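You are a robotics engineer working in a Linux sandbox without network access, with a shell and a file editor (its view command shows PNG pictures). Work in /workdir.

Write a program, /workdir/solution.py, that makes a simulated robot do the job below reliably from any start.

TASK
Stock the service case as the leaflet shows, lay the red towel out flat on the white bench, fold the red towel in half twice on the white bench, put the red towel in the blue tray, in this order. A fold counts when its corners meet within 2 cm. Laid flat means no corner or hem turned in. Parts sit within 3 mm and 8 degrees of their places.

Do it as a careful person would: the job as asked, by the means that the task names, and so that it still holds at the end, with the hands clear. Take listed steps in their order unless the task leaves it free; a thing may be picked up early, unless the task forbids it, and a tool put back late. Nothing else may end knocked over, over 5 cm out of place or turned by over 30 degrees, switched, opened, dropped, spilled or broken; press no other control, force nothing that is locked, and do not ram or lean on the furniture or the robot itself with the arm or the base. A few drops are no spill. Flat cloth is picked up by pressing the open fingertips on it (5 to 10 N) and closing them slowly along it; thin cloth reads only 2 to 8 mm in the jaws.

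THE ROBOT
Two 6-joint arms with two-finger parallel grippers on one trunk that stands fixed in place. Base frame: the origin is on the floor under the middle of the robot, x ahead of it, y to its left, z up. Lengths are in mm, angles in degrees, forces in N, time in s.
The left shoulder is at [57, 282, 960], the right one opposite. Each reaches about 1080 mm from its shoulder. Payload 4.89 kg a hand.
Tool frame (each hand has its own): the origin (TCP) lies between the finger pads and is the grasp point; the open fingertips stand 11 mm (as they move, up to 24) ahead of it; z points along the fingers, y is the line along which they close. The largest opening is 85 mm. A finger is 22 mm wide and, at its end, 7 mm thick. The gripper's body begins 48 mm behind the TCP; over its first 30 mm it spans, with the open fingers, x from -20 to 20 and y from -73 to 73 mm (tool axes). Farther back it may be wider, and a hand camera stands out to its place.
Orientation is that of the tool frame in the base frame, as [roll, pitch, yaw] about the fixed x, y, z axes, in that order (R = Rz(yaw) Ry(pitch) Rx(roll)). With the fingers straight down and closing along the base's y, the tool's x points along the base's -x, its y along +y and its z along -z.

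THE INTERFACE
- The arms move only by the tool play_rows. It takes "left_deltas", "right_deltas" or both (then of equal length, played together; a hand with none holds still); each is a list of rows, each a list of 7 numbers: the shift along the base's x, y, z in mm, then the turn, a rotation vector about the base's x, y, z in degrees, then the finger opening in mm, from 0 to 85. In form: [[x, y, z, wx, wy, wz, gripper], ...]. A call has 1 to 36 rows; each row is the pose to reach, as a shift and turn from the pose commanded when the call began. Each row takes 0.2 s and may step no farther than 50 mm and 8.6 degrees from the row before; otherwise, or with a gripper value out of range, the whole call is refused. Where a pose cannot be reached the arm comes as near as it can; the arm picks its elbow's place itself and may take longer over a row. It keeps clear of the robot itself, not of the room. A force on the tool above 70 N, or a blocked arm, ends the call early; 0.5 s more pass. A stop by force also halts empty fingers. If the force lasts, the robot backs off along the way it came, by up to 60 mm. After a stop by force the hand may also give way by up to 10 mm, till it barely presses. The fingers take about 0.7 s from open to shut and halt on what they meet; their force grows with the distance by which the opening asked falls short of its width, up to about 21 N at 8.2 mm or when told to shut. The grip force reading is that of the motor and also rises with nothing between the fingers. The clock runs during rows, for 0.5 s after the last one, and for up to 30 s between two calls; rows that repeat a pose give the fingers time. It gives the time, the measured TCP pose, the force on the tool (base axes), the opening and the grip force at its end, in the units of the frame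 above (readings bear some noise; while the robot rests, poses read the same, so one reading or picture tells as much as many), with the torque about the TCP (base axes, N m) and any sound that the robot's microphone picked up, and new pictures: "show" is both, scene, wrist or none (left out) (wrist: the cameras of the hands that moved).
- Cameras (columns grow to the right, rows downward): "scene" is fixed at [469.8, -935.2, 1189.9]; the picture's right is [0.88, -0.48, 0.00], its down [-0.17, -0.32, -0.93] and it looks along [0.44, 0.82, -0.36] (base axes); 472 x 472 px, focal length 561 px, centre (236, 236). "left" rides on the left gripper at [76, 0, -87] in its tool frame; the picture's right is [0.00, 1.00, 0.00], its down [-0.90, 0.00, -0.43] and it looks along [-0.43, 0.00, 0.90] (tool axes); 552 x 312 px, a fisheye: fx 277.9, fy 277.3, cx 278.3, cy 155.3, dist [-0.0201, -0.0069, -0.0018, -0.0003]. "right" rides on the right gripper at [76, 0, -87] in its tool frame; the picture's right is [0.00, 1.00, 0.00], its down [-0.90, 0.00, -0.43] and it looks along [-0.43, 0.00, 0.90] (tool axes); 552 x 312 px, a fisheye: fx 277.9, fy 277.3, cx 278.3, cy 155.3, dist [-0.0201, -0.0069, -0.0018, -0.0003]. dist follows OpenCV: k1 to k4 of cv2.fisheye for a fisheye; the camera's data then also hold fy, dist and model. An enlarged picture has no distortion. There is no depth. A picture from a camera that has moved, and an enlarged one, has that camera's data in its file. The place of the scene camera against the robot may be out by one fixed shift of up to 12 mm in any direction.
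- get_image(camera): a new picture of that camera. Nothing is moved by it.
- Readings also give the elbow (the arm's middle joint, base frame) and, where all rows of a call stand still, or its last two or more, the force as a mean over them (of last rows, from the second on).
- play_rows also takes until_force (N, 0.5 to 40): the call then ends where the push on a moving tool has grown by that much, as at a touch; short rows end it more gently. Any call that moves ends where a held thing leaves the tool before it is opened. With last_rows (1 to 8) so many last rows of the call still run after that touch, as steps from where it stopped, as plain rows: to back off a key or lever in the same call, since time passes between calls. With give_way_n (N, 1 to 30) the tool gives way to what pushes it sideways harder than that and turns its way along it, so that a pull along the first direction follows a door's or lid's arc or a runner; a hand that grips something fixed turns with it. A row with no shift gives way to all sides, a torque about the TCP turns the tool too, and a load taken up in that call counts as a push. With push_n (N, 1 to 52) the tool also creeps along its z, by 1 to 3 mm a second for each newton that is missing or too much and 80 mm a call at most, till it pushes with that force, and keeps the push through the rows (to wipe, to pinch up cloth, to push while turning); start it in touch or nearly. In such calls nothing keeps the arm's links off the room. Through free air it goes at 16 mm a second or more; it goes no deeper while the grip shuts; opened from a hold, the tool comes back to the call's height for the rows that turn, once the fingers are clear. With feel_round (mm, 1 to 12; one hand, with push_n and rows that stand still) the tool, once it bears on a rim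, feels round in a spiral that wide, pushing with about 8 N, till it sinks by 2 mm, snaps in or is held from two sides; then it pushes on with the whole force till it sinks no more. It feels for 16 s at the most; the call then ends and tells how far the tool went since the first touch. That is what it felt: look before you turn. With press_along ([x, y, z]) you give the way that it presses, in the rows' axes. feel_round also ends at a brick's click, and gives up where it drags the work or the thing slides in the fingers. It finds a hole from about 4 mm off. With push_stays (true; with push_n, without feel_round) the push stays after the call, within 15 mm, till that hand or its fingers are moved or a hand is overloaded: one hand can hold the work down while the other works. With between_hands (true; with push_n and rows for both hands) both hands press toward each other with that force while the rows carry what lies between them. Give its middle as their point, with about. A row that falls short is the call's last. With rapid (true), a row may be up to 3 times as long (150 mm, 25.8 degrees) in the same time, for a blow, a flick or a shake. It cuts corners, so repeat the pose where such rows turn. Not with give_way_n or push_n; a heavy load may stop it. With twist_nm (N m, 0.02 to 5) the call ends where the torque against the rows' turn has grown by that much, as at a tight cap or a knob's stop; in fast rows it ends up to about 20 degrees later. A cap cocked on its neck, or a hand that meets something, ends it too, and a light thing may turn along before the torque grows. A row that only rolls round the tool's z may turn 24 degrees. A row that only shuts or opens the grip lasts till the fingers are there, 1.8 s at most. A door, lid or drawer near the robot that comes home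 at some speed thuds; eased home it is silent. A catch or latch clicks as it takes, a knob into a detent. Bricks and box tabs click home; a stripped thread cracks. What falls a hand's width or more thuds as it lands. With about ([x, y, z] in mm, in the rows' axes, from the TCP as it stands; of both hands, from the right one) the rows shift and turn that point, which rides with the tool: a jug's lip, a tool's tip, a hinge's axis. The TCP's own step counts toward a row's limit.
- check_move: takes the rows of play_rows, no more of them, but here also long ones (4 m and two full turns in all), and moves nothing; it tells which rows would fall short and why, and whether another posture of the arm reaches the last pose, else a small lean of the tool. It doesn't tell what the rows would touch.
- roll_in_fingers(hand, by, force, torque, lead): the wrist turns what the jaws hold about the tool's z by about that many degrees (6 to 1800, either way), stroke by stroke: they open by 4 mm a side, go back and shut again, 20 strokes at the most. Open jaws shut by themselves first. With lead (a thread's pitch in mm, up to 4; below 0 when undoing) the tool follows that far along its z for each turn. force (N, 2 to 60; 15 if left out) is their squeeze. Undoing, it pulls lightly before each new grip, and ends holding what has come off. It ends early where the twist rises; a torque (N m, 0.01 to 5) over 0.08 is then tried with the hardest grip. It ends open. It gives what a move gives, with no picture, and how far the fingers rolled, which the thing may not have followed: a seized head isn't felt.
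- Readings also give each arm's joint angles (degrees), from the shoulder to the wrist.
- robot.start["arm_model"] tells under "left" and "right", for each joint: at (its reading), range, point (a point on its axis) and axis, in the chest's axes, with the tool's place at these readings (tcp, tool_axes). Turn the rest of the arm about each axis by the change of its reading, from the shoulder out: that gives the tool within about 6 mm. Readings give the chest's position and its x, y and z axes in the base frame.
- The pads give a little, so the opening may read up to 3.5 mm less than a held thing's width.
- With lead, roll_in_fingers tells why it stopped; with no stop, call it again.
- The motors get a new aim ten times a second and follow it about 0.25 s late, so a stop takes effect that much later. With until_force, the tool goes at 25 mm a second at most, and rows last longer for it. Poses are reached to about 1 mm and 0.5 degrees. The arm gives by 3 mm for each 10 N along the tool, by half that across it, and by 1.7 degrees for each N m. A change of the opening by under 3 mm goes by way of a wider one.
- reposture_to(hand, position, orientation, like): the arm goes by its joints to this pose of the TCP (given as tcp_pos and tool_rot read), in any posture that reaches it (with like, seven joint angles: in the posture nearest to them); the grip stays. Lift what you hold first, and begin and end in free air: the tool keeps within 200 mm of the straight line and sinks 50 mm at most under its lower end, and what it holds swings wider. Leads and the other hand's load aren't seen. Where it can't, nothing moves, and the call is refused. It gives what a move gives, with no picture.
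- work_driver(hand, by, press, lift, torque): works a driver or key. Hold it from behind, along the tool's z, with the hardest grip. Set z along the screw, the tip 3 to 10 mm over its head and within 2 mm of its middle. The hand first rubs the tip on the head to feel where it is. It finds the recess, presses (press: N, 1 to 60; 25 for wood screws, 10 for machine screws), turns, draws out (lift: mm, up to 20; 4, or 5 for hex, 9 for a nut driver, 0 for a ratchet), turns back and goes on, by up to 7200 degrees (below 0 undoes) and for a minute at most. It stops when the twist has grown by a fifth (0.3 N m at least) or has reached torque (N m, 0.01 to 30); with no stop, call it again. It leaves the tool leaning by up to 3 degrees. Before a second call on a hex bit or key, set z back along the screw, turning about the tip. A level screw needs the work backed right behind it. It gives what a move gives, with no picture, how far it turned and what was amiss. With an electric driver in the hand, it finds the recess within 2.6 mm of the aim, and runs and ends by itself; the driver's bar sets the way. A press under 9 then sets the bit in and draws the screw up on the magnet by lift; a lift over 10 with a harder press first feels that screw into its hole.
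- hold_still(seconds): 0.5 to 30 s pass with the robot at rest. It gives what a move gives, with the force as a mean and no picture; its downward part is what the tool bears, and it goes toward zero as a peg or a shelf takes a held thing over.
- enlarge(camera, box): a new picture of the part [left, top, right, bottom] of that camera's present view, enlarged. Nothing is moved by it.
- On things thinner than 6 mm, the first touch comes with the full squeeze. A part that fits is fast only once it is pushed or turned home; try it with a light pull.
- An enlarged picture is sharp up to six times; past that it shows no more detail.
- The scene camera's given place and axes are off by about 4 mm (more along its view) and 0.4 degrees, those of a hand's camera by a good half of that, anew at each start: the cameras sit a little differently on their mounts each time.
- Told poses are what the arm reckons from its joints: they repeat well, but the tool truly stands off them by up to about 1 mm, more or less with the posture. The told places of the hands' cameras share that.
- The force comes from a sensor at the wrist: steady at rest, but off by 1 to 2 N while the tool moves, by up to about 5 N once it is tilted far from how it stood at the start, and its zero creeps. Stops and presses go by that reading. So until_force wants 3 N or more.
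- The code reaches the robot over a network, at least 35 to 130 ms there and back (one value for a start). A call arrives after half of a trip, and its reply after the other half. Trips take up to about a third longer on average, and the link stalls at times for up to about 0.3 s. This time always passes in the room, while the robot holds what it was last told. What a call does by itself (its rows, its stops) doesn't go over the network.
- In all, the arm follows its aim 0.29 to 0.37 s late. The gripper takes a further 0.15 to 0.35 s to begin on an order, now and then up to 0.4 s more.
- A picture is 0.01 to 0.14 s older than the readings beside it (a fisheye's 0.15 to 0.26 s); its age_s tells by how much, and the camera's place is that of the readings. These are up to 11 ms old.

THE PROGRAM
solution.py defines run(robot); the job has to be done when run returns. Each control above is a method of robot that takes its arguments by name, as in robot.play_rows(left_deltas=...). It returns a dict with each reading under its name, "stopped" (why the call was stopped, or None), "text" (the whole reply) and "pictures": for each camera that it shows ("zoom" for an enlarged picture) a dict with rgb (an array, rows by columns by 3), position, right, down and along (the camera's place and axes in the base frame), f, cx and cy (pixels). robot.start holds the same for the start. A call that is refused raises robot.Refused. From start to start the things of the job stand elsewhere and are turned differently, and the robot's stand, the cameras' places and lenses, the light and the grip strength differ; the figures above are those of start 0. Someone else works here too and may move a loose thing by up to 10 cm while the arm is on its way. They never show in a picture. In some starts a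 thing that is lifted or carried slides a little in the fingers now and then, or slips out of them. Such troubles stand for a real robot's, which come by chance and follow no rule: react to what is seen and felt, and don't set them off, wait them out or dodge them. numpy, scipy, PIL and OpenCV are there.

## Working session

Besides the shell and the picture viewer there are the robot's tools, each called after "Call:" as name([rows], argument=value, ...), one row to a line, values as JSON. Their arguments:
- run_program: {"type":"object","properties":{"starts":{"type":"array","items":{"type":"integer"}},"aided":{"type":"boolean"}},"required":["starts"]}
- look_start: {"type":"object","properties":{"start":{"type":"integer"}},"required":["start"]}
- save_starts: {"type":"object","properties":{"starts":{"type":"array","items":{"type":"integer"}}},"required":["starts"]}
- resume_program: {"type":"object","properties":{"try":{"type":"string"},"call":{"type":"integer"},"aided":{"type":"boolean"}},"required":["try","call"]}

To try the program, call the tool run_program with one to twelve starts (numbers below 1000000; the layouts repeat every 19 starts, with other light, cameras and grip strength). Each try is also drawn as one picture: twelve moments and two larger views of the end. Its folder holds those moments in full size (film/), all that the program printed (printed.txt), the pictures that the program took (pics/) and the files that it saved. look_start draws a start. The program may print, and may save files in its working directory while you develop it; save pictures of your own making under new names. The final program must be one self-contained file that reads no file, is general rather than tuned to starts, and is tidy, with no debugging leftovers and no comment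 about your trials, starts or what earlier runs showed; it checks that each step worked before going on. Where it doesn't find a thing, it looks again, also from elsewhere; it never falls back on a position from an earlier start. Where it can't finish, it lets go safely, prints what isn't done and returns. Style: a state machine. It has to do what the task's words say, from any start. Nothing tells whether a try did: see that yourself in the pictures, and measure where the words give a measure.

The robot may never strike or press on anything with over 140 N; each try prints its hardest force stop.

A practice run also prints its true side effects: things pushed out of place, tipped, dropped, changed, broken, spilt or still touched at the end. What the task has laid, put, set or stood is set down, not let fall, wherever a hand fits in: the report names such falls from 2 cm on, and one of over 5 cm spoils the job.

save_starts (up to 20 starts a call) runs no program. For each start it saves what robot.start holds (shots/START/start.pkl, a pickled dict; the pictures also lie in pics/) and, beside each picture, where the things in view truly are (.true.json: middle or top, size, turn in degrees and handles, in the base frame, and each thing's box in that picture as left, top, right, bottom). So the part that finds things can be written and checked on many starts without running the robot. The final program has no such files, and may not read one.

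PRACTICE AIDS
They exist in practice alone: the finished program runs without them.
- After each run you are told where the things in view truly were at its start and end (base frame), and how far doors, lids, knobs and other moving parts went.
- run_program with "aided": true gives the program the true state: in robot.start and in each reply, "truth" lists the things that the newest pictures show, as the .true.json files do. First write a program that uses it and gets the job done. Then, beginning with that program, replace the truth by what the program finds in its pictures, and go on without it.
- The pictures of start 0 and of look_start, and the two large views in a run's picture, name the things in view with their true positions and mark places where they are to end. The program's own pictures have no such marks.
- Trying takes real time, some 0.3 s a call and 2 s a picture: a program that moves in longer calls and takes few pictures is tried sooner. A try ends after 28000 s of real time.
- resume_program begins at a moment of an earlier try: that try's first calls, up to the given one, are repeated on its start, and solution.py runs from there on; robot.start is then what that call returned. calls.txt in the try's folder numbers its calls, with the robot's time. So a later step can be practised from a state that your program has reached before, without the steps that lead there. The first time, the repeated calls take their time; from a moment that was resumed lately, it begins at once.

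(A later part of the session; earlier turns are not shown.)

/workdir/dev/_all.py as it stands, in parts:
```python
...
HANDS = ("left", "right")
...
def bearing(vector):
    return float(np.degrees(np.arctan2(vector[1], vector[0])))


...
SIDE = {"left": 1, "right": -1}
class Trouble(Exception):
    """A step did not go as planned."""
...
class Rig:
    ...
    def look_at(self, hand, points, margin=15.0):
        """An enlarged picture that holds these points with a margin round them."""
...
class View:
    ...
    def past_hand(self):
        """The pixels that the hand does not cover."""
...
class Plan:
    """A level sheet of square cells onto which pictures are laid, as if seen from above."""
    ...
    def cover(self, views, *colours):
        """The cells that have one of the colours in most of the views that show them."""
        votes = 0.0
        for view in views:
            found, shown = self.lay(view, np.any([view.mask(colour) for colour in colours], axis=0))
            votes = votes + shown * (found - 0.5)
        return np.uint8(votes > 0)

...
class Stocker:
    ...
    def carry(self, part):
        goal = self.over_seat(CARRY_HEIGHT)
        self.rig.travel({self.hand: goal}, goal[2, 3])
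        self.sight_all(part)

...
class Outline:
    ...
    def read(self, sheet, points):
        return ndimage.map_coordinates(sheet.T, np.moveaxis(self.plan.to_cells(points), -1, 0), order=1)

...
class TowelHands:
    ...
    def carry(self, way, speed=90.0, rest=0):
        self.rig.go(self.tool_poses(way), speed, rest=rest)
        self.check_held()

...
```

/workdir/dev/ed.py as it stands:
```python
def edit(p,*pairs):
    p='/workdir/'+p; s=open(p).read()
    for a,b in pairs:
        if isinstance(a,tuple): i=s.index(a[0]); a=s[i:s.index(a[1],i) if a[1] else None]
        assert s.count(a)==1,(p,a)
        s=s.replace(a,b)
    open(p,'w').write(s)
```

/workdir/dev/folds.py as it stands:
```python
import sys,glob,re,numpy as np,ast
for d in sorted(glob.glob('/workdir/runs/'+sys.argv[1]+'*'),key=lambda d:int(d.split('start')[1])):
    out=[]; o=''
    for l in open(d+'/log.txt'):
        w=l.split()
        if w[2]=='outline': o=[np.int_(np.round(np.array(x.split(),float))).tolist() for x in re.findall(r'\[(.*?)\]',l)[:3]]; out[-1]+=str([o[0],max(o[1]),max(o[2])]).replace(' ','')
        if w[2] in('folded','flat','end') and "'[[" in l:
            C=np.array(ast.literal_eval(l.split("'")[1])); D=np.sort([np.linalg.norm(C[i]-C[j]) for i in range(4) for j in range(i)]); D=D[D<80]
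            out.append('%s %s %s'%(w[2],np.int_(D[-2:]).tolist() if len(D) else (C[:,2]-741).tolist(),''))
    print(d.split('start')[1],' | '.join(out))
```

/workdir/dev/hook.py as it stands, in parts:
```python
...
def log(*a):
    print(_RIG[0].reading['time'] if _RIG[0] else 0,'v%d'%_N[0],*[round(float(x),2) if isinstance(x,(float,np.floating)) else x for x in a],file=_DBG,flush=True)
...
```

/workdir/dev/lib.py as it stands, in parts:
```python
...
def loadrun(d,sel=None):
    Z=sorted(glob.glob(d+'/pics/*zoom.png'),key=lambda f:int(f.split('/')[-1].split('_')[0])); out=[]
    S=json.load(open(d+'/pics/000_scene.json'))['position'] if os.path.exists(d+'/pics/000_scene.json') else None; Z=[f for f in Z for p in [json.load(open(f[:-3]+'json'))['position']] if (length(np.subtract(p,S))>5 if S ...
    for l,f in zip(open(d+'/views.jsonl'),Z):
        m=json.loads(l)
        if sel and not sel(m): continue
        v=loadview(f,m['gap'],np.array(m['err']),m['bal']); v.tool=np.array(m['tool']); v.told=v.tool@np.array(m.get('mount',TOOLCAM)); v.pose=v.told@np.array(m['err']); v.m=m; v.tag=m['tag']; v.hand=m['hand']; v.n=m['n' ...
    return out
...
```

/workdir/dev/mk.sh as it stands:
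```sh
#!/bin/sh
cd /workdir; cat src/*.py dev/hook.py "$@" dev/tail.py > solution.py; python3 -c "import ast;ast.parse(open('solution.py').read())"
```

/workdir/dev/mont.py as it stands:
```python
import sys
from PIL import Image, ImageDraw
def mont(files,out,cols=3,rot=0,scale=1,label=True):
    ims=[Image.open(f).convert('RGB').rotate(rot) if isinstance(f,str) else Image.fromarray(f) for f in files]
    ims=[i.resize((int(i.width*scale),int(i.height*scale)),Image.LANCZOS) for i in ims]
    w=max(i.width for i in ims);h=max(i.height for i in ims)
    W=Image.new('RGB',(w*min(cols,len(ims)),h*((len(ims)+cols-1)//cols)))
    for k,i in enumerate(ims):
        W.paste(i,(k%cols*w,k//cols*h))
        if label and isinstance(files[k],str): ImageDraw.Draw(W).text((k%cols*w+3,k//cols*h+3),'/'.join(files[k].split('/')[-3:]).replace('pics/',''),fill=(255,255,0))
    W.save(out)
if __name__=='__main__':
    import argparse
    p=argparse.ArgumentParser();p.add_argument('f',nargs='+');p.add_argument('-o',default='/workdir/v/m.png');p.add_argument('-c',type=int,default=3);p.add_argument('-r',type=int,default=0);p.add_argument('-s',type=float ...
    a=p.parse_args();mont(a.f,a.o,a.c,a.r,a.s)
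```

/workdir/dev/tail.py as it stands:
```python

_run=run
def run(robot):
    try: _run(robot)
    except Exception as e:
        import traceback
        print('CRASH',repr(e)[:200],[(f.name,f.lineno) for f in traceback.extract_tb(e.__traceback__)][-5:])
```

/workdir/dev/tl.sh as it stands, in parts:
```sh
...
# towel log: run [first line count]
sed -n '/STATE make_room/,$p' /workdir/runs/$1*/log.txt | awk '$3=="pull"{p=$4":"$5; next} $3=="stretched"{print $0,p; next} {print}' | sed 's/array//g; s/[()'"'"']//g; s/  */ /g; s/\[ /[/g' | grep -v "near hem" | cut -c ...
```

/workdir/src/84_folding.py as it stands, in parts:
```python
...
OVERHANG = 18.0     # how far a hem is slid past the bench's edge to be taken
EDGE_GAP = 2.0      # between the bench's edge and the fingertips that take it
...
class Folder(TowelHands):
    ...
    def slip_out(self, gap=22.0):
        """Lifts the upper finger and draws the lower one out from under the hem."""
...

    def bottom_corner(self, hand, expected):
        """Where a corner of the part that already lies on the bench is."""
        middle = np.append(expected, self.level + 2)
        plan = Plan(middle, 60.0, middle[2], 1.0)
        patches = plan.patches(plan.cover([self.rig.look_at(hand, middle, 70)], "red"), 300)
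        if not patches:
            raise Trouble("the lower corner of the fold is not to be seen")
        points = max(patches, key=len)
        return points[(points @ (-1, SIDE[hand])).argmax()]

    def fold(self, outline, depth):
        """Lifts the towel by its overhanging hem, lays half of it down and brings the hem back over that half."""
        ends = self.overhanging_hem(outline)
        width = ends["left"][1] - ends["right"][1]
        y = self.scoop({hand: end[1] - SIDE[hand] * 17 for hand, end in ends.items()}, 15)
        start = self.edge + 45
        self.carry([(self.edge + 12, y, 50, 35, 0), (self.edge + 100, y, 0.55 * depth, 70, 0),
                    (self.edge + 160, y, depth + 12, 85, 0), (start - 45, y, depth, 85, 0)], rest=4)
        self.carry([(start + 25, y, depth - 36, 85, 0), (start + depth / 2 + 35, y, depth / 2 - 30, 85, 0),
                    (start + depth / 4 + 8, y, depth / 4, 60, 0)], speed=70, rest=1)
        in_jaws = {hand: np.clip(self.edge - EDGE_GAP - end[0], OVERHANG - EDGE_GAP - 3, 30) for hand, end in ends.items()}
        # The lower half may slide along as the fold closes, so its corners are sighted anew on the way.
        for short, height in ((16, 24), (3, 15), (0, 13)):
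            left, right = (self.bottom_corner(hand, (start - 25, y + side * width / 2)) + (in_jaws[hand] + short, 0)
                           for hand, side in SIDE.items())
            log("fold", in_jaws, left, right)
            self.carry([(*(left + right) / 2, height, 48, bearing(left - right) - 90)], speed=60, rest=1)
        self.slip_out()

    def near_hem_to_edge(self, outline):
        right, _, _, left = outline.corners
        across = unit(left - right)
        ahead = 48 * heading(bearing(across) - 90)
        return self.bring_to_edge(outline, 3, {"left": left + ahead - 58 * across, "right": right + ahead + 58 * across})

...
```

Call:
resume_program(try="045_start107", call=461, aided=true)

```text
start 107: the program ran to its end; ended at 1692 s after 436 calls; force stops 0; side effects: none; picture: runs/055_start107/film.png
truly, at the start (base frame, mm): service case middle [957.0, -478.0, 756.0], turned -85.0 degrees; belt carton middle [924.0, -320.0, 775.0], turned -69.0 degrees; rod oil bottle middle [809.0, -532.0, 778.0], turned -21.0 degrees; swab tube middle [815.0, -240.0, 781.0], turned -80.0 degrees; spare feed motor middle [919.0, -624.0, 769.0], turned 142.0 degrees; grease pot middle [800.0, -446.0, 758.0], turned 163.0 degrees; fuse carton middle [796.0, -189.0, 760.0], turned 20.0 degrees; flanged idler middle [653.0, -220.0, 749.0], turned 30.0 degrees; idler spring middle [645.0, -370.0, 761.0], turned 107.0 degrees; small tape roll middle [709.0, -404.0, 749.0], turned -169.0 degrees; red towel middle [746.0, 271.0, 759.0], its own corners [[718.0, 309.0, 742.0], [683.0, 166.0, 741.0], [751.0, 178.0, 763.0], [823.0, 382.0, 741.0]], 28% lying open; white bench top [945.0, -100.0, 740.0], turned -90.0 degrees; blue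 tray top [1062.0, 197.0, 744.0], turned -109.0 degrees; spring stand middle [655.0, -525.0, 749.0], turned 0.0 degrees
truly, at the end (base frame, mm): service case middle [957.0, -478.0, 756.0], turned -85.0 degrees; belt carton middle [998.0, -410.0, 780.0], turned -86.0 degrees; rod oil bottle middle [1003.0, -473.0, 783.0], turned -25.0 degrees; swab tube middle [1009.0, -538.0, 786.0], turned -87.0 degrees; spare feed motor middle [952.0, -413.0, 774.0], turned 152.0 degrees; grease pot middle [957.0, -478.0, 763.0], turned 95.0 degrees; fuse carton middle [961.0, -542.0, 765.0], turned 95.0 degrees; flanged idler middle [904.0, -417.0, 766.0], turned 34.0 degrees; idler spring middle [909.0, -481.0, 766.0], turned 99.0 degrees; small tape roll middle [916.0, -545.0, 766.0], turned -164.0 degrees; red towel middle [1059.0, 198.0, 748.0], its own corners [[964.0, 138.0, 745.0], [970.0, 149.0, 751.0], [969.0, 138.0, 752.0], [961.0, 139.0, 747.0]], 27% lying open; white bench top [945.0, -100.0, 740.0], turned -90.0 degrees; blue tray top [1062.0, 197.0, 744.0], turned -109.0 degrees; spring stand middle [655.0, -525.0, 749.0], turned 0.0 degrees
fold_again: the lower corner of the fold is not to be seen
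check_towel: the first fold went wrong: it has not the size and shape that it should have
The job is done.
```

```bash
cd /workdir && cut -d' ' -f1,3- runs/055*/log.txt | sed 's/array//g; s/[()'"'"']//g' | cut -c1-135
```

```text
770.6 STATE check_towel call 0
772.2 flat [[906,-143,741],[889,191,741],[609,207,741],[611,-150,743]], 0.99 [7.3, 7.7]
772.2 outline 102.89 [290.4 343.5 281.1 352.8] [ 1.4  3.  17.6  1.9] [0.  0.6 0.  0. ] 4.37 [-11.3  -1.8] [ 613.2 -147.8  903.5 -140.3 
772.2 near hem 102.89 352.79 [ 1.4  3.  17.6  1.9] 0.0
772.2 STATE turn_towel call 4
796.0 STATE spread_towel call 12
797.8 look [[959,178,741],[629,163,741],[609,-115,741],[966,-115,743]], 0.99 [8.8, 8.8]
797.8 near hem 101.6 276.11 [ 1.4  0.5  6.2 12.7] 0.0
797.8 STATE smooth_towel call 16
832.9 hang [[994,176,747],[980,164,1085],[976,-116,1092],[990,-118,745]], 0.12 [2.4, 2.0]
841.8 laid [[961,181,743],[623,165,754],[619,-116,760],[967,-116,742]], 1.0 [2.4, 2.0]
844.8 STATE check_towel call 34
849.8 flat [[961,181,743],[609,173,741],[611,-117,742],[967,-116,742]], 1.0 [8.4, 7.7]
849.8 outline 102.9 [349.8 290.7 347.7 287.5] [1.6 1.5 2.9 9. ] [0.2 0.  2.3 0. ] 3.69 [-1.2 -7.9] [ 613.2 -114.9  963.  -112.5  961.  
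849.8 STATE fold_once call 38
891.4 fold {left: 17.0, right: 16.0} [650.  178.4] [ 644.  -118.2]
894.5 fold {left: 17.0, right: 16.0} [636.  178.4] [ 629.  -118.2]
895.9 fold {left: 17.0, right: 16.0} [666.  176.4] [ 624.  -119.2]
900.3 STATE check_towel call 62
905.6 folded [[621,180,741],[627,175,743],[611,-117,743],[606,-117,741]], 0.51 [7.7, 7.7]
905.6 outline 51.69 [173.5 293.2 171.  291.3] [4.1 1.1 1.7 2.2] [0.  1.6 0.9 0. ] 1.74 [-2.2  3.2] [ 607.6 -113.9  780.8 -122.5  794.2 
905.6 STATE fold_again call 66
953.5 fold {left: 17.0, right: 15.999982373254397} [644.  111.1] [659.  -58.8]
956.4 fold {left: 17.0, right: 15.999982373254397} [627.  112.1] [649.  -56.8]
957.8 TROUBLE the lower corner of the fold is not to be seen
957.8 trouble [[596,112,742],[617,110,742],[615,107,770],[613,112,770]], 0.27 [2.4, 2.4]
957.8 STATE set_towel_down call 88
972.4 STATE check_towel call 92
976.8 folded [[750,143,741],[770,145,741],[743,143,756],[721,140,754]], 0.21 [7.3, 7.3]
976.8 outline 20.0 [101.1 153.  128.4 173.9] [12.6 13.6  8.2  9.5] [0. 0. 0. 0.] 3.42 [ -59.7 -125.6] [760.1 -29.  856.2   2.4 840.9 15
976.8 TROUBLE the first fold went wrong: it has not the size and shape that it should have
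976.8 trouble [[750,143,741],[770,145,741],[743,143,756],[721,140,754]], 0.21 [7.3, 7.3]
976.8 STATE make_room call 97
984.1 tray 0.63 [1102.1,  197.1], -90
984.1 STATE spread_towel call 100
988.6 look [[750,143,741],[770,145,741],[743,143,756],[721,140,754]], 0.21 [7.9, 7.3]
988.6 near hem 20.02 172.05 [12.2 15.8  9.9  9.6] 0.0
1003.7 twist left 135
1003.7 pinched [[757,143,741],[776,145,741],[759,144,766],[756,146,755]], 0.2 [5.5, 7.3]
1003.7 STATE take_far_corner call 110
1009.8 hang [[669,5,1008],[775,-41,935],[702,-68,1208],[705,-65,1197]], 0.11 [5.3, 7.3]
1020.3 free [[718, 140], 74, 0.71, [68, 100]] 1
1031.4 twist right -45
1031.4 pinched [[752,337,741],[767,206,741],[740,350,902],[741,353,891]], 0.23 [5.3, 2.4]
1038.3 pull 188.54 0.2
1039.6 pull 198.54 0.2
1040.8 pull 208.54 0.0
1042.0 pull 218.54 0.3
1043.3 pull 228.54 0.1
1044.5 pull 238.54 0.25
1045.8 pull 248.54 0.35
1047.0 pull 258.54 0.45
1048.3 pull 268.54 1.6
1048.3 stretched [[754,41,935],[740,-85,1034],[714,165,1103],[716,168,1092]], 0.23 [5.3, 2.4]
1048.3 STATE take_far_corner call 133
1060.0 hang [[752,317,976],[771,284,1161],[754,352,937],[700,236,851]], 0.13 [30.4, 2.4]
1070.2 free [[713,   3], -100, 0.86, [100, 100]] 1
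1080.7 twist left 135
1080.7 pinched [[708,-66,768],[702,-170,834],[732,-39,761],[733,-21,741]], 0.22 [2.9, 2.4]
1087.0 pull 172.06 0.35
1088.2 pull 182.06 0.6
1089.5 pull 192.06 0.55
1090.7 pull 202.06 0.15
1092.0 pull 212.06 0.5
1093.2 pull 222.06 0.3
1094.5 pull 232.06 0.6
1095.7 pull 242.06 0.45
1096.9 pull 252.06 0.6
1098.2 pull 262.06 0.85
1099.4 pull 272.06 0.95
1100.6 pull 282.06 2.0
1100.6 stretched [[760,19,921],[727,-84,1032],[711,171,1104],[717,180,1074]], 0.25 [2.9, 2.4]
1100.6 STATE take_far_corner call 162
1111.5 hang [[782,-26,965],[736,-45,953],[697,-69,1209],[713,-74,1181]], 0.12 [2.4, 30.4]
1122.6 free [[648, 208], 66, 0.54, [42, 70], [621, 256], 8, 0.12, [61, 89]] 1
1133.0 twist right -45
1133.0 pinched [[767,303,745],[713,238,741],[735,391,905],[746,389,874]], 0.22 [2.4, 4.0]
1140.4 pull 189.8 0.05
1141.7 pull 199.8 0.0
1142.9 pull 209.8 -0.0
1144.1 pull 219.8 0.5
1145.4 pull 229.8 0.15
1146.6 pull 239.8 0.3
1147.9 pull 249.8 1.1
1147.9 stretched [[759,-52,991],[760,-92,1063],[711,155,1104],[720,159,1073]], 0.23 [2.9, 4.0]
1147.9 STATE take_far_corner call 186
1159.5 hang [[791,278,1113],[760,265,1170],[789,362,989],[803,337,950]], 0.09 [29.7, 4.0]
1169.7 free [[761, -33], 203, 0.2, [46, 52], [731,  -8], -93, 0.39, [48, 44]] 0
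1179.3 hang [[791,294,1116],[767,271,1186],[751,367,981],[776,359,950]], 0.08 [7.7, 4.0]
1188.6 free [[773,  87], 189, 0.28, [67, 81], [733, 133], -95, 0.82, [54, 69], [681, 104], -40, 0.1, [77, 59]] 3
1199.8 twist left 135
1199.8 pinched [[750,-39,784],[754,-48,866],[688,108,745],[753,106,741]], 0.15 [2.0, 4.0]
1205.9 pull 175.26 -0.5
1207.2 pull 185.26 0.0
1208.5 pull 195.26 -0.35
1209.7 pull 205.26 0.05
1211.0 pull 215.26 0.1
1212.2 pull 225.26 0.2
1213.5 pull 235.26 -0.15
1214.8 pull 245.26 0.2
1216.0 pull 255.26 0.25
1217.2 pull 265.26 1.05
1217.2 stretched [[739,-25,998],[741,-48,1072],[648,-12,902],[701,173,1084]], 0.17 [2.0, 4.0]
1217.2 STATE take_far_corner call 220
1227.8 hang [[702,-145,945],[686,10,788],[740,-60,889],[697,-60,1183]], 0.15 [2.0, 29.9]
1239.0 free [[795, 145], 145, 0.16, [59, 98], [690,  96], 69, 0.62, [79, 68]] 1
1249.9 twist right -135
1249.9 pinched [[696,236,746],[721,103,741],[803,177,745],[731,404,880]], 0.29 [2.0, 2.9]
1256.7 pull 277.92 0.45
1258.0 pull 287.92 0.7
1259.2 pull 297.92 0.5
1260.4 pull 307.92 0.65
1261.7 pull 317.92 0.55
1262.9 pull 327.92 0.2
1264.2 pull 337.92 0.55
1265.4 pull 347.92 0.55
1266.6 pull 357.92 0.55
1267.9 pull 367.92 0.35
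1269.1 pull 377.92 0.65
1270.4 pull 387.92 0.65
1270.4 stretched [[678,71,876],[721,-170,1075],[704,-18,895],[704,235,1079]], 0.26 [2.0, 2.9]
1270.4 STATE take_next_corner call 249
1285.9 overlaps [18.5  1. ]
1285.9 free [[836, -16], 172, 0.62, [74, 100], [826,  72], 183, 0.9, [100, 49]] 1
1296.5 twist left 135
1296.5 pinched [[827,72,743],[642,-160,741],[814,-38,741],[611,228,749]], 0.51 [2.9, 2.9]
1303.1 pull 170 0.0
1304.3 pull 180 0.35
1305.6 pull 190 0.15
1306.8 pull 200 0.35
1308.0 pull 210 2.95
1308.0 stretched [[722,-88,780],[716,-74,1077],[723,133,1074],[708,174,788]], 0.13 [3.3, 3.3]
1308.0 STATE open_towel call 268
1322.9 STATE spread_towel call 273
1326.5 look [[602,-119,741],[938,-89,741],[953,168,741],[602,179,741]], 0.97 [7.9, 7.7]
1326.5 near hem 100.17 292.03 [ 1.3 13.9  5.9  3.5] 0.02
1326.5 STATE smooth_towel call 277
1361.2 hang [[974,-116,1094],[982,-107,759],[958,156,744],[978,177,1089]], 0.11 [2.0, 1.5]
1370.2 laid [[618,-117,762],[951,-105,741],[971,171,741],[621,177,757]], 0.99 [2.0, 1.5]
1373.1 STATE check_towel call 295
1378.1 flat [[611,-118,741],[951,-105,741],[971,171,741],[619,178,741]], 1.0 [7.9, 7.7]
1378.1 outline 102.86 [356.2 272.8 347.  291.7] [ 2.4 12.2  3.6  3.4] [0.  3.5 0.9 0. ] 6.77 [  1.6 -14.8] [ 613.8 -116.1  969.9 -104.7
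1378.1 near hem 102.86 291.7 [ 2.4 12.2  3.6  3.4] 0.0
1378.1 STATE turn_towel call 299
1401.7 STATE spread_towel call 307
1403.3 look [[612,205,741],[625,-130,741],[899,-152,741],[908,197,741]], 0.99 [7.7, 8.4]
1403.3 near hem 101.54 345.79 [11.3  1.8  3.1  2.6] 0.0
1403.3 STATE smooth_towel call 311
1436.0 hang [[927,205,1033],[931,-128,1032],[936,-155,760],[922,187,741]], 0.15 [1.5, 2.0]
1443.0 laid [[622,206,756],[625,-129,751],[899,-160,741],[916,195,741]], 0.99 [1.5, 2.0]
1446.1 STATE check_towel call 327
1451.2 flat [[620,208,741],[605,-137,741],[900,-159,741],[916,195,741]], 0.99 [7.7, 7.7]
1451.2 outline 102.77 [286.7 350.5 289.9 344.3] [3.7 1.9 3.4 1.7] [0.  0.  0.  2.6] 7.0 [-8.7 -2.6] [ 610.8 -138.3  896.9 -157.4  912.5
1451.2 STATE fold_once call 331
1490.8 fold {left: 15.0, right: 17.56710305535796} [634.  191.7] [ 651.6 -154.3]
1493.6 fold {left: 15.0, right: 17.56710305535796} [621.  192.7] [ 641.6 -153.3]
1495.0 fold {left: 15.0, right: 17.56710305535796} [614.  193.7] [ 637.6 -153.3]
1499.2 STATE check_towel call 354
1504.2 folded [[596,195,742],[615,-149,743],[617,-158,744],[594,194,741]], 0.52 [7.7, 7.7]
1504.2 outline 51.67 [140.4 355.7 145.5 349.4] [3.2 1.6 1.4 1.3] [0.  0.  0.  1.3] 1.59 [-1.2  5.2] [ 620.  -156.8  760.3 -150.6  741.3
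1504.2 STATE fold_again call 358
1557.3 fold {left: 21.0, right: 16.99961027030247} [653.   95.6] [643.  -44.8]
1560.5 fold {left: 21.0, right: 16.99961027030247} [641.   94.6] [640.  -43.8]
1561.9 fold {left: 21.0, right: 16.99961027030247} [668.   90.6] [635.  -45.8]
1566.6 STATE check_towel call 383
1572.0 folded [[632,92,741],[648,96,746],[638,95,747],[635,98,743]], 0.27 [7.3, 7.3]
1572.0 outline 26.15 [173.9 140.5 175.5 142.6] [2.5 2.7 4.5 3. ] [0. 0. 0. 0.] 1.3 [-1.6 -1.4] [611.8 -45.2 782.9 -76.4 808.9  61.7 636
1572.0 STATE fetch_tray call 387
1579.2 tray 0.64 [1101.5,  197.2], -90
1579.2 tray grasp 20 50 left -1 1
1596.5 tray 0.63 [920.8,  29.2], 90
1596.5 STATE fill_tray call 398
1646.2 over [[982,-60,935],[981,-46,945],[982,-55,940],[981,-59,940]], 0.07 [4.4, 4.0]
1651.9 down [[860,-61,765],[855,-46,774],[859,-56,769],[857,-60,770]], 0.24 [4.8, 4.0]
1654.8 in tray [[848,-59,745],[851,-47,751],[853,-57,752],[845,-59,747]], 0.27 [17.6, 18.0]
1665.4 tray 0.65 [921. ,  29.1], 90
1665.4 in tray [-92.1 -80.3] [88.3 78.3] 26306.0
1665.4 STATE return_tray call 423
1667.4 tray 0.6 [921.3,  29. ], -89
1667.4 tray grasp 16 50 left 1 1
1685.4 tray 0.7 [1059.7,  197.5], -108
1685.4 end [[964,138,745],[970,149,751],[969,138,752],[961,139,747]], 0.27 [84.7, 18.0]
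1685.4 STATE withdraw call 434
```

```bash
cd /workdir && cat > dev/t19.py <<'EOF'
exec(open('/workdir/dev/lib.py').read())
V=loadrun(glob.glob('runs/'+sys.argv[1]+'*')[0],lambda m:m['by'][0]=='bottom_corner'); ims=[]
for v in V[:int(sys.argv[2])]:
    im=np.uint8(np.clip(v.rgb*1.3,0,255)); im[~v.past_hand()]=im[~v.past_hand()]//2+np.uint8([0,0,110]); ims.append(np.ascontiguousarray(im[::-1,::-1]))
mont(ims,'v/m.png',6,scale=.42)
EOF
python3 dev/t19.py 055 12
```

```text
(no output)
```

View /workdir/v/m.png

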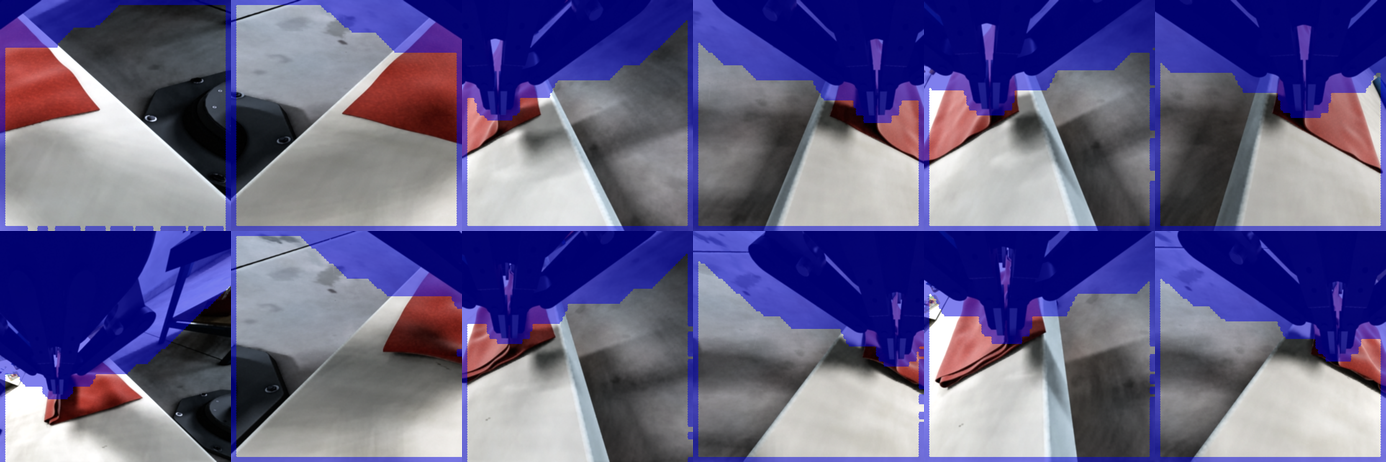

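```bash
cd /workdir && python3 - <<'EOF'
exec(open('dev/ed.py').read())
edit('src/84_folding.py',
 (('    def bottom_corner','    def fold('),'''    def bottom_corner(self, hand, expected):
        """Where a corner of the part that already lies on the bench is."""
        middle = np.append(expected, self.level + 2)
        plan = Plan(middle, 60.0, middle[2], 1.0)
        patches = plan.patches(plan.cover([self.rig.look_at(hand, middle, 70)], "red"), 25)
        if not patches:
            raise Trouble("the lower corner of the fold is not to be seen")
        points = np.vstack(patches)
        return points[(points @ (-1, SIDE[hand])).argmax()]

'''),
 ('start = self.edge + 45','start = self.edge + 60'),
 (('        in_jaws = {hand','    def near_hem_to_edge'),'''        in_jaws = {hand: np.clip(self.edge - EDGE_GAP - end[0], OVERHANG - EDGE_GAP - 3, 30) for hand, end in ends.items()}
        corners = {hand: self.bottom_corner(hand, (start - 20, y + side * width / 2)) for hand, side in SIDE.items()}
        for short, height in ((18, 26), (6, 18), (0, 13)):
            left, right = (corners[hand] + (in_jaws[hand] + short, 0) for hand in HANDS)
            log("fold", left, right)
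            self.carry([(*(left + right) / 2, height, 48, bearing(left - right) - 90)], speed=60, rest=1)
            if short:
                # The lower half may be drawn along as the fold closes.
                for hand, corner in corners.items():
                    corner[0] = min(corner[0], self.bottom_corner(hand, corner)[0])
        self.slip_out()

'''))
EOF
dev/mk.sh; sed -i "s/if w\[2\]=='outline':/if w[2]=='outline' and out:/" dev/folds.py
```

```text
(no output)
```

Call:
run_program(starts=[57,58,59,60,61,62,63,64], aided=true)

```text
start 57: the program ran to its end; ended at 772 s after 448 calls; force stops 0; side effects: none; picture: runs/056_start57/film.png
truly, at the start (base frame, mm): service case middle [961.0, -314.0, 756.0], turned -79.0 degrees; belt carton middle [800.0, -22.0, 775.0], turned -78.0 degrees; rod oil bottle middle [721.0, -459.0, 778.0], turned 40.0 degrees; swab tube middle [913.0, -152.0, 781.0], turned -69.0 degrees; spare feed motor middle [811.0, -377.0, 769.0], turned -75.0 degrees; grease pot middle [824.0, -121.0, 758.0], turned 66.0 degrees; fuse carton middle [728.0, -394.0, 760.0], turned 48.0 degrees; flanged idler middle [607.0, -190.0, 749.0], turned 99.0 degrees; idler spring middle [670.0, -255.0, 761.0], turned 166.0 degrees; small tape roll middle [728.0, -159.0, 749.0], turned 157.0 degrees; red towel middle [759.0, 352.0, 760.0], its own corners [[718.0, 371.0, 741.0], [713.0, 229.0, 746.0], [801.0, 264.0, 773.0], [848.0, 452.0, 741.0]], 29% lying open; white bench top [945.0, 50.0, 740.0], turned -90.0 degrees; blue tray top [1090.0, 406.0, 744.0], turned -107.0 degrees; spring stand middle [655.0, -375.0, 749.0], turned 0.0 degrees
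truly, at the end (base frame, mm): service case middle [961.0, -314.0, 756.0], turned -79.0 degrees; belt carton middle [995.0, -242.0, 780.0], turned -80.0 degrees; rod oil bottle middle [1007.0, -305.0, 783.0], turned 36.0 degrees; swab tube middle [1019.0, -368.0, 786.0], turned -76.0 degrees; spare feed motor middle [950.0, -251.0, 774.0], turned -82.0 degrees; grease pot middle [961.0, -314.0, 763.0], turned 101.0 degrees; fuse carton middle [973.0, -377.0, 765.0], turned 100.0 degrees; flanged idler middle [903.0, -260.0, 766.0], turned 100.0 degrees; idler spring middle [914.0, -322.0, 766.0], turned 161.0 degrees; small tape roll middle [927.0, -386.0, 766.0], turned 141.0 degrees; red towel middle [1085.0, 410.0, 748.0], its own corners [[1039.0, 513.0, 748.0], [1046.0, 513.0, 745.0], [1043.0, 512.0, 751.0], [1041.0, 511.0, 749.0]], 27% lying open; white bench top [945.0, 50.0, 740.0], turned -90.0 degrees; blue tray top [1089.0, 407.0, 744.0], turned -107.0 degrees; spring stand middle [655.0, -375.0, 749.0], turned 0.0 degrees
The job is done.

start 58: the program ran to its end; ended at 1846 s after 956 calls; force stops 0; side effects: none; picture: runs/056_start58/film.png
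truly, at the start (base frame, mm): service case middle [914.0, -401.0, 756.0], turned 98.0 degrees; belt carton middle [660.0, -487.0, 775.0], turned -102.0 degrees; rod oil bottle middle [696.0, -93.0, 778.0], turned 159.0 degrees; swab tube middle [813.0, -169.0, 781.0], turned -68.0 degrees; spare feed motor middle [883.0, -123.0, 769.0], turned -146.0 degrees; grease pot middle [774.0, -358.0, 758.0], turned -99.0 degrees; fuse carton middle [648.0, -161.0, 760.0], turned 15.0 degrees; flanged idler middle [754.0, -468.0, 749.0], turned -153.0 degrees; idler spring middle [725.0, -166.0, 761.0], turned 46.0 degrees; small tape roll middle [713.0, -272.0, 749.0], turned 177.0 degrees; red towel middle [751.0, 323.0, 760.0], its own corners [[713.0, 338.0, 741.0], [693.0, 201.0, 742.0], [776.0, 234.0, 776.0], [816.0, 439.0, 741.0]], 34% lying open; white bench top [945.0, 50.0, 740.0], turned -90.0 degrees; blue tray top [1107.0, 302.0, 744.0], turned -85.0 degrees; spring stand middle [655.0, -375.0, 749.0], turned 0.0 degrees
truly, at the end (base frame, mm): service case middle [914.0, -401.0, 756.0], turned 98.0 degrees; belt carton middle [877.0, -472.0, 780.0], turned -82.0 degrees; rod oil bottle middle [868.0, -408.0, 783.0], turned 105.0 degrees; swab tube middle [859.0, -345.0, 786.0], turned -89.0 degrees; spare feed motor middle [924.0, -464.0, 774.0], turned -159.0 degrees; grease pot middle [914.0, -401.0, 763.0], turned -82.0 degrees; fuse carton middle [904.0, -338.0, 765.0], turned 98.0 degrees; flanged idler middle [970.0, -458.0, 766.0], turned -138.0 degrees; idler spring middle [960.0, -394.0, 766.0], turned 34.0 degrees; small tape roll middle [951.0, -331.0, 766.0], turned -144.0 degrees; red towel middle [1098.0, 301.0, 748.0], its own corners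 [[1032.0, 211.0, 747.0], [1041.0, 212.0, 754.0], [1040.0, 208.0, 752.0], [1046.0, 206.0, 751.0]], 27% lying open; white bench top [945.0, 50.0, 740.0], turned -90.0 degrees; blue tray top [1105.0, 300.0, 744.0], turned -85.0 degrees; spring stand middle [655.0, -375.0, 749.0], turned 0.0 degrees
take_far_corner: the pinch caught too little cloth
The job is done.

start 59: the program ran to its end; ended at 845 s after 498 calls; force stops 0; side effects: none; picture: runs/056_start59/film.png
truly, at the start (base frame, mm): service case middle [938.0, -344.0, 756.0], turned -61.0 degrees; belt carton middle [722.0, -295.0, 775.0], turned -151.0 degrees; rod oil bottle middle [694.0, -157.0, 778.0], turned 46.0 degrees; swab tube middle [752.0, -240.0, 781.0], turned -96.0 degrees; spare feed motor middle [642.0, -364.0, 769.0], turned 174.0 degrees; grease pot middle [786.0, -523.0, 758.0], turned 148.0 degrees; fuse carton middle [645.0, -311.0, 760.0], turned -91.0 degrees; flanged idler middle [692.0, -407.0, 749.0], turned 58.0 degrees; idler spring middle [771.0, -437.0, 761.0], turned -177.0 degrees; small tape roll middle [674.0, -537.0, 749.0], turned 51.0 degrees; red towel middle [735.0, 224.0, 761.0], its own corners [[712.0, 249.0, 742.0], [665.0, 132.0, 741.0], [698.0, 138.0, 771.0], [831.0, 353.0, 743.0]], 27% lying open; white bench top [945.0, -50.0, 740.0], turned -90.0 degrees; blue tray top [995.0, 208.0, 744.0], turned -73.0 degrees; spring stand middle [655.0, -475.0, 749.0], turned 0.0 degrees
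truly, at the end (base frame, mm): service case middle [938.0, -344.0, 756.0], turned -61.0 degrees; belt carton middle [948.0, -265.0, 780.0], turned 119.0 degrees; rod oil bottle middle [978.0, -321.0, 783.0], turned 35.0 degrees; swab tube middle [1009.0, -376.0, 786.0], turned -148.0 degrees; spare feed motor middle [906.0, -288.0, 774.0], turned -168.0 degrees; grease pot middle [937.0, -343.0, 763.0], turned 119.0 degrees; fuse carton middle [969.0, -399.0, 765.0], turned -60.0 degrees; flanged idler middle [865.0, -310.0, 766.0], turned 69.0 degrees; idler spring middle [896.0, -366.0, 766.0], turned -172.0 degrees; small tape roll middle [928.0, -422.0, 766.0], turned 92.0 degrees; red towel middle [989.0, 208.0, 747.0], its own corners [[900.0, 272.0, 745.0], [893.0, 267.0, 745.0], [896.0, 267.0, 747.0], [899.0, 269.0, 753.0]], 27% lying open; white bench top [945.0, -50.0, 740.0], turned -90.0 degrees; blue tray top [995.0, 207.0, 744.0], turned -73.0 degrees; spring stand middle [655.0, -475.0, 749.0], turned 0.0 degrees
The job is done.

start 60: the program ran to its end; ended at 790 s after 458 calls; force stops 0; side effects: none; picture: runs/056_start60/film.png
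truly, at the start (base frame, mm): service case middle [913.0, -366.0, 756.0], turned -88.0 degrees; belt carton middle [662.0, -255.0, 775.0], turned -160.0 degrees; rod oil bottle middle [759.0, -505.0, 778.0], turned -152.0 degrees; swab tube middle [774.0, -167.0, 781.0], turned -131.0 degrees; spare feed motor middle [687.0, -145.0, 769.0], turned 1.0 degrees; grease pot middle [765.0, -386.0, 758.0], turned -159.0 degrees; fuse carton middle [858.0, -544.0, 760.0], turned -18.0 degrees; flanged idler middle [640.0, -134.0, 749.0], turned 87.0 degrees; idler spring middle [771.0, -453.0, 761.0], turned -4.0 degrees; small tape roll middle [689.0, -341.0, 749.0], turned -131.0 degrees; red towel middle [745.0, 343.0, 759.0], its own corners [[707.0, 375.0, 741.0], [697.0, 231.0, 741.0], [747.0, 250.0, 771.0], [821.0, 461.0, 741.0]], 30% lying open; white bench top [945.0, -50.0, 740.0], turned -90.0 degrees; blue tray top [1066.0, 171.0, 744.0], turned -103.0 degrees; spring stand middle [655.0, -475.0, 749.0], turned 0.0 degrees
truly, at the end (base frame, mm): service case middle [913.0, -366.0, 756.0], turned -88.0 degrees; belt carton middle [958.0, -301.0, 780.0], turned -88.0 degrees; rod oil bottle middle [960.0, -364.0, 783.0], turned -168.0 degrees; swab tube middle [962.0, -429.0, 786.0], turned -160.0 degrees; spare feed motor middle [912.0, -302.0, 774.0], turned -11.0 degrees; grease pot middle [913.0, -366.0, 763.0], turned -88.0 degrees; fuse carton middle [915.0, -430.0, 765.0], turned -89.0 degrees; flanged idler middle [865.0, -303.0, 766.0], turned 80.0 degrees; idler spring middle [866.0, -367.0, 766.0], turned 10.0 degrees; small tape roll middle [868.0, -431.0, 766.0], turned -144.0 degrees; red towel middle [1064.0, 174.0, 747.0], its own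 corners [[1012.0, 271.0, 747.0], [1015.0, 274.0, 745.0], [1017.0, 273.0, 752.0], [1012.0, 273.0, 749.0]], 27% lying open; white bench top [945.0, -50.0, 740.0], turned -90.0 degrees; blue tray top [1069.0, 170.0, 744.0], turned -103.0 degrees; spring stand middle [655.0, -475.0, 749.0], turned 0.0 degrees
The job is done.

start 61: the program ran to its end; ended at 791 s after 470 calls; force stops 0; side effects: none; picture: runs/056_start61/film.png
truly, at the start (base frame, mm): service case middle [973.0, -327.0, 756.0], turned -90.0 degrees; belt carton middle [668.0, -299.0, 775.0], turned -82.0 degrees; rod oil bottle middle [727.0, -502.0, 778.0], turned -81.0 degrees; swab tube middle [809.0, -198.0, 781.0], turned -79.0 degrees; spare feed motor middle [844.0, -319.0, 769.0], turned 168.0 degrees; grease pot middle [812.0, -20.0, 758.0], turned 72.0 degrees; fuse carton middle [708.0, -120.0, 760.0], turned -168.0 degrees; flanged idler middle [741.0, -347.0, 749.0], turned -152.0 degrees; idler spring middle [728.0, 28.0, 761.0], turned 138.0 degrees; small tape roll middle [708.0, -203.0, 749.0], turned 125.0 degrees; red towel middle [744.0, 381.0, 759.0], its own corners [[711.0, 394.0, 741.0], [708.0, 256.0, 748.0], [761.0, 292.0, 772.0], [832.0, 489.0, 741.0]], 27% lying open; white bench top [945.0, 50.0, 740.0], turned -90.0 degrees; blue tray top [990.0, 341.0, 744.0], turned -97.0 degrees; spring stand middle [655.0, -375.0, 749.0], turned 0.0 degrees
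truly, at the end (base frame, mm): service case middle [973.0, -327.0, 756.0], turned -90.0 degrees; belt carton middle [1020.0, -262.0, 780.0], turned -90.0 degrees; rod oil bottle middle [1019.0, -327.0, 783.0], turned -84.0 degrees; swab tube middle [1020.0, -391.0, 786.0], turned -81.0 degrees; spare feed motor middle [973.0, -263.0, 774.0], turned 170.0 degrees; grease pot middle [973.0, -326.0, 763.0], turned 90.0 degrees; fuse carton middle [973.0, -390.0, 765.0], turned 89.0 degrees; flanged idler middle [926.0, -263.0, 766.0], turned -150.0 degrees; idler spring middle [925.0, -326.0, 766.0], turned 106.0 degrees; small tape roll middle [925.0, -390.0, 766.0], turned 90.0 degrees; red towel middle [989.0, 342.0, 747.0], its own corners [[933.0, 435.0, 753.0], [930.0, 434.0, 749.0], [928.0, 434.0, 746.0], [932.0, 438.0, 745.0]], 27% lying open; white bench top [945.0, 50.0, 740.0], turned -90.0 degrees; blue tray top [993.0, 340.0, 744.0], turned -98.0 degrees; spring stand middle [655.0, -375.0, 749.0], turned 0.0 degrees
The job is done.

start 62: the program ran to its end; ended at 955 s after 564 calls; force stops 0; side effects: none; picture: runs/056_start62/film.png
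truly, at the start (base frame, mm): service case middle [927.0, -224.0, 756.0], turned 4.0 degrees; belt carton middle [738.0, -247.0, 775.0], turned -77.0 degrees; rod oil bottle middle [764.0, -6.0, 778.0], turned -99.0 degrees; swab tube middle [741.0, -93.0, 781.0], turned -95.0 degrees; spare feed motor middle [729.0, 106.0, 769.0], turned 139.0 degrees; grease pot middle [930.0, -44.0, 758.0], turned 55.0 degrees; fuse carton middle [670.0, -86.0, 760.0], turned 8.0 degrees; flanged idler middle [654.0, -216.0, 749.0], turned 178.0 degrees; idler spring middle [818.0, -359.0, 761.0], turned 37.0 degrees; small tape roll middle [700.0, -362.0, 749.0], turned 107.0 degrees; red towel middle [752.0, 443.0, 758.0], its own corners [[726.0, 466.0, 741.0], [698.0, 340.0, 741.0], [761.0, 384.0, 756.0], [822.0, 563.0, 741.0]], 28% lying open; white bench top [945.0, 150.0, 740.0], turned -90.0 degrees; blue tray top [1109.0, 449.0, 744.0], turned -84.0 degrees; spring stand middle [655.0, -275.0, 749.0], turned 0.0 degrees
truly, at the end (base frame, mm): service case middle [927.0, -224.0, 756.0], turned 4.0 degrees; belt carton middle [859.0, -181.0, 780.0], turned 4.0 degrees; rod oil bottle middle [923.0, -177.0, 783.0], turned -122.0 degrees; swab tube middle [987.0, -173.0, 786.0], turned -91.0 degrees; spare feed motor middle [862.0, -228.0, 774.0], turned -167.0 degrees; grease pot middle [926.0, -223.0, 763.0], turned 4.0 degrees; fuse carton middle [990.0, -219.0, 765.0], turned 4.0 degrees; flanged idler middle [866.0, -275.0, 766.0], turned 109.0 degrees; idler spring middle [930.0, -270.0, 766.0], turned 1.0 degrees; small tape roll middle [994.0, -266.0, 766.0], turned -178.0 degrees; red towel middle [1100.0, 444.0, 749.0], its own corners [[1046.0, 351.0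, 753.0], [1045.0, 351.0, 751.0], [1041.0, 352.0, 745.0], [1042.0, 356.0, 764.0]], 26% lying open; white bench top [945.0, 150.0, 740.0], turned -90.0 degrees; blue tray top [1108.0, 448.0, 744.0], turned -84.0 degrees; spring stand middle [655.0, -275.0, 749.0], turned 0.0 degrees
take_part: the flanged idler is not in the fingers
The job is done.

start 63: the program ran to its end; ended at 727 s after 697 calls; force stops 0; side effects: none; picture: runs/056_start63/film.png
truly, at the start (base frame, mm): service case middle [967.0, -349.0, 756.0], turned 90.0 degrees; belt carton middle [715.0, -457.0, 775.0], turned -79.0 degrees; rod oil bottle middle [829.0, -471.0, 778.0], turned -118.0 degrees; swab tube middle [885.0, -149.0, 781.0], turned -75.0 degrees; spare feed motor middle [662.0, -487.0, 769.0], turned -104.0 degrees; grease pot middle [818.0, -370.0, 758.0], turned -28.0 degrees; fuse carton middle [904.0, -62.0, 760.0], turned 157.0 degrees; flanged idler middle [730.0, -62.0, 749.0], turned -160.0 degrees; idler spring middle [704.0, -318.0, 761.0], turned -51.0 degrees; small tape roll middle [648.0, -237.0, 749.0], turned -89.0 degrees; red towel middle [757.0, 378.0, 760.0], its own corners [[733.0, 397.0, 741.0], [716.0, 263.0, 745.0], [772.0, 313.0, 771.0], [815.0, 507.0, 741.0]], 25% lying open; white bench top [945.0, 50.0, 740.0], turned -90.0 degrees; blue tray top [1097.0, 399.0, 744.0], turned -119.0 degrees; spring stand middle [655.0, -375.0, 749.0], turned 0.0 degrees
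truly, at the end (base frame, mm): service case middle [967.0, -349.0, 756.0], turned 90.0 degrees; belt carton middle [921.0, -414.0, 780.0], turned -90.0 degrees; rod oil bottle middle [920.0, -350.0, 783.0], turned -132.0 degrees; swab tube middle [920.0, -285.0, 786.0], turned -87.0 degrees; spare feed motor middle [967.0, -414.0, 774.0], turned -97.0 degrees; grease pot middle [967.0, -349.0, 763.0], turned -90.0 degrees; fuse carton middle [967.0, -285.0, 765.0], turned 90.0 degrees; flanged idler middle [730.0, -62.0, 749.0], turned -160.0 degrees; idler spring middle [734.0, -271.0, 747.0], turned -33.0 degrees; small tape roll middle [1014.0, -285.0, 766.0], turned -86.0 degrees; red towel middle [757.0, 378.0, 760.0], its own corners [[733.0, 397.0, 741.0], [716.0, 263.0, 745.0], [772.0, 313.0, 771.0], [815.0, 507.0, 741.0]], 25% lying open; white bench top [945.0, 50.0, 740.0], turned -90.0 degrees; blue tray top [1097.0, 399.0, 744.0], turned -119.0 degrees; spring stand middle [655.0, -375.0, 749.0], turned 0.0 degrees
take_part: the idler spring is not in the fingers
survey: not found: idler spring
survey: not found: case, idler spring
survey: not found: idler spring
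survey: not found: case, idler spring
survey: not found: idler spring
survey: not found: case, idler spring
survey: not found: case, idler spring
survey: not found: idler spring
survey: not found: case, idler spring
survey: not found: case, idler spring
survey: not found: idler spring
survey: not found: case, idler spring
survey: not found: case, idler spring
survey: not found: idler spring
survey: not found: idler spring
Not done: stocking the service case; laying the towel out flat; the first fold; the second fold; putting the towel in the tray; sliding the tray back to its place

start 64: the program ran to its end; ended at 923 s after 533 calls; force stops 0; side effects: none; picture: runs/056_start64/film.png
truly, at the start (base frame, mm): service case middle [930.0, -302.0, 756.0], turned -99.0 degrees; belt carton middle [731.0, -192.0, 775.0], turned 175.0 degrees; rod oil bottle middle [655.0, -300.0, 778.0], turned 163.0 degrees; swab tube middle [795.0, -215.0, 781.0], turned -74.0 degrees; spare feed motor middle [741.0, -379.0, 769.0], turned -127.0 degrees; grease pot middle [745.0, -135.0, 758.0], turned 97.0 degrees; fuse carton middle [746.0, -451.0, 760.0], turned -68.0 degrees; flanged idler middle [770.0, -509.0, 749.0], turned 178.0 degrees; idler spring middle [674.0, -376.0, 761.0], turned 69.0 degrees; small tape roll middle [888.0, -495.0, 749.0], turned -76.0 degrees; red towel middle [752.0, 257.0, 760.0], its own corners [[727.0, 271.0, 741.0], [724.0, 138.0, 741.0], [754.0, 185.0, 769.0], [822.0, 366.0, 741.0]], 25% lying open; white bench top [945.0, -50.0, 740.0], turned -90.0 degrees; blue tray top [1008.0, 332.0, 744.0], turned -112.0 degrees; spring stand middle [655.0, -475.0, 749.0], turned 0.0 degrees
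truly, at the end (base frame, mm): service case middle [930.0, -302.0, 756.0], turned -99.0 degrees; belt carton middle [986.0, -246.0, 780.0], turned 80.0 degrees; rod oil bottle middle [977.0, -310.0, 783.0], turned -168.0 degrees; swab tube middle [966.0, -373.0, 786.0], turned -87.0 degrees; spare feed motor middle [940.0, -238.0, 774.0], turned -116.0 degrees; grease pot middle [930.0, -302.0, 763.0], turned 81.0 degrees; fuse carton middle [920.0, -365.0, 765.0], turned -100.0 degrees; flanged idler middle [894.0, -232.0, 766.0], turned -167.0 degrees; idler spring middle [884.0, -295.0, 766.0], turned 82.0 degrees; small tape roll middle [873.0, -358.0, 766.0], turned -92.0 degrees; red towel middle [1003.0, 335.0, 748.0], its own corners [[965.0, 440.0, 747.0], [973.0, 442.0, 745.0], [969.0, 438.0, 752.0], [968.0, 440.0, 749.0]], 27% lying open; white bench top [945.0, -50.0, 740.0], turned -90.0 degrees; blue tray top [1006.0, 331.0, 744.0], turned -112.0 degrees; spring stand middle [655.0, -475.0, 749.0], turned 0.0 degrees
The job is done.
```

```bash
cd /workdir; python3 dev/folds.py 056; grep -E "SLID|MOVED|TROUBLE" runs/056*/log.txt | cut -c1-160
```

```text
57 flat [3, 4, 0, 4] [[354,289,353,291],3,2] | folded [2, 6] [[172,296,173,294],1,1] | folded [10, 10] [[147,172,152,175],4,0] | end [6, 7] 
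58 flat [0, 0, 0, 4] [[250,347,290,353],22,4] | flat [0, 0, 1, 21] [[358,267,350,291],22,3] | flat [1, 0, 3, 8] [[294,348,288,346],7,2] | folded [4, 7] [[144,357,140,351],3,1] | folded [9, 10] [[172,142,175,145],5,0] | end [11, 15] 
59 flat [2, 0, 4, 1] [[352,284,348,292],6,3] | folded [3, 4] [[176,295,171,292],3,2] | folded [15, 18] [[147,171,150,172],5,0] | end [8, 10] 
60 flat [2, 3, 1, 1] [[353,291,353,294],4,1] | folded [3, 9] [[173,296,174,294],1,2] | folded [6, 7] [[147,173,149,174],5,0] | end [7, 7] 
61 flat [2, 0, 0, 1] [[349,283,354,292],6,2] | folded [5, 6] [[170,294,177,293],3,1] | folded [9, 11] [[148,171,149,172],3,0] | end [8, 8] 
62 flat [3, 1, 0, 4] [[291,348,291,350],4,2] | folded [3, 6] [[144,355,142,351],2,1] | folded [11, 11] [[176,141,177,144],3,0] | end [14, 19] 
63 end [79] 
64 flat [0, 6, 0, 1] [[349,285,351,292],7,0] | folded [6, 7] [[169,295,176,293],4,0] | folded [12, 12] [[146,171,151,173],6,0] | end [8, 9] 
runs/056_start57/log.txt:203.6 v77 SLID 0.74 E[ 1.1  0.8 -1.5] tilt 0.7/1.0 yaw -1
runs/056_start58/log.txt:184.0 v70 SLID 0.69 E[ 1.9 -0.9 -2. ] tilt 0.6/1.0 yaw 1
runs/056_start58/log.txt:640.4 v130 TROUBLE the pinch caught too little cloth
runs/056_start62/log.txt:272.2 v91 MOVED small tape roll [700.0, -362.0, 749.0] [642.0, -424.0, 749.0]
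runs/056_start62/log.txt:391.4 v138 TROUBLE the flanged idler is not in the fingers
runs/056_start63/log.txt:297.5 v103 TROUBLE the idler spring is not in the fingers
runs/056_start63/log.txt:313.6 v127 TROUBLE not found: idler spring
runs/056_start63/log.txt:341.4 v151 TROUBLE not found: case, idler spring
runs/056_start63/log.txt:370.8 v175 TROUBLE not found: idler spring
runs/056_start63/log.txt:398.2 v199 TROUBLE not found: case, idler spring
runs/056_start63/log.txt:426.1 v223 TROUBLE not found: idler spring
runs/056_start63/log.txt:453.8 v247 TROUBLE not found: case, idler spring
runs/056_start63/log.txt:481.8 v271 TROUBLE not found: case, idler spring
runs/056_start63/log.txt:511.2 v295 TROUBLE not found: idler spring
runs/056_start63/log.txt:539.5 v319 TROUBLE not found: case, idler spring
runs/056_start63/log.txt:567.3 v343 TROUBLE not found: case, idler spring
runs/056_start63/log.txt:595.2 v367 TROUBLE not found: idler spring
runs/056_start63/log.txt:623.7 v391 TROUBLE not found: case, idler spring
runs/056_start63/log.txt:651.8 v415 TROUBLE not found: case, idler spring
runs/056_start63/log.txt:680.6 v439 TROUBLE not found: idler spring
runs/056_start63/log.txt:708.2 v463 TROUBLE not found: idler spring
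```

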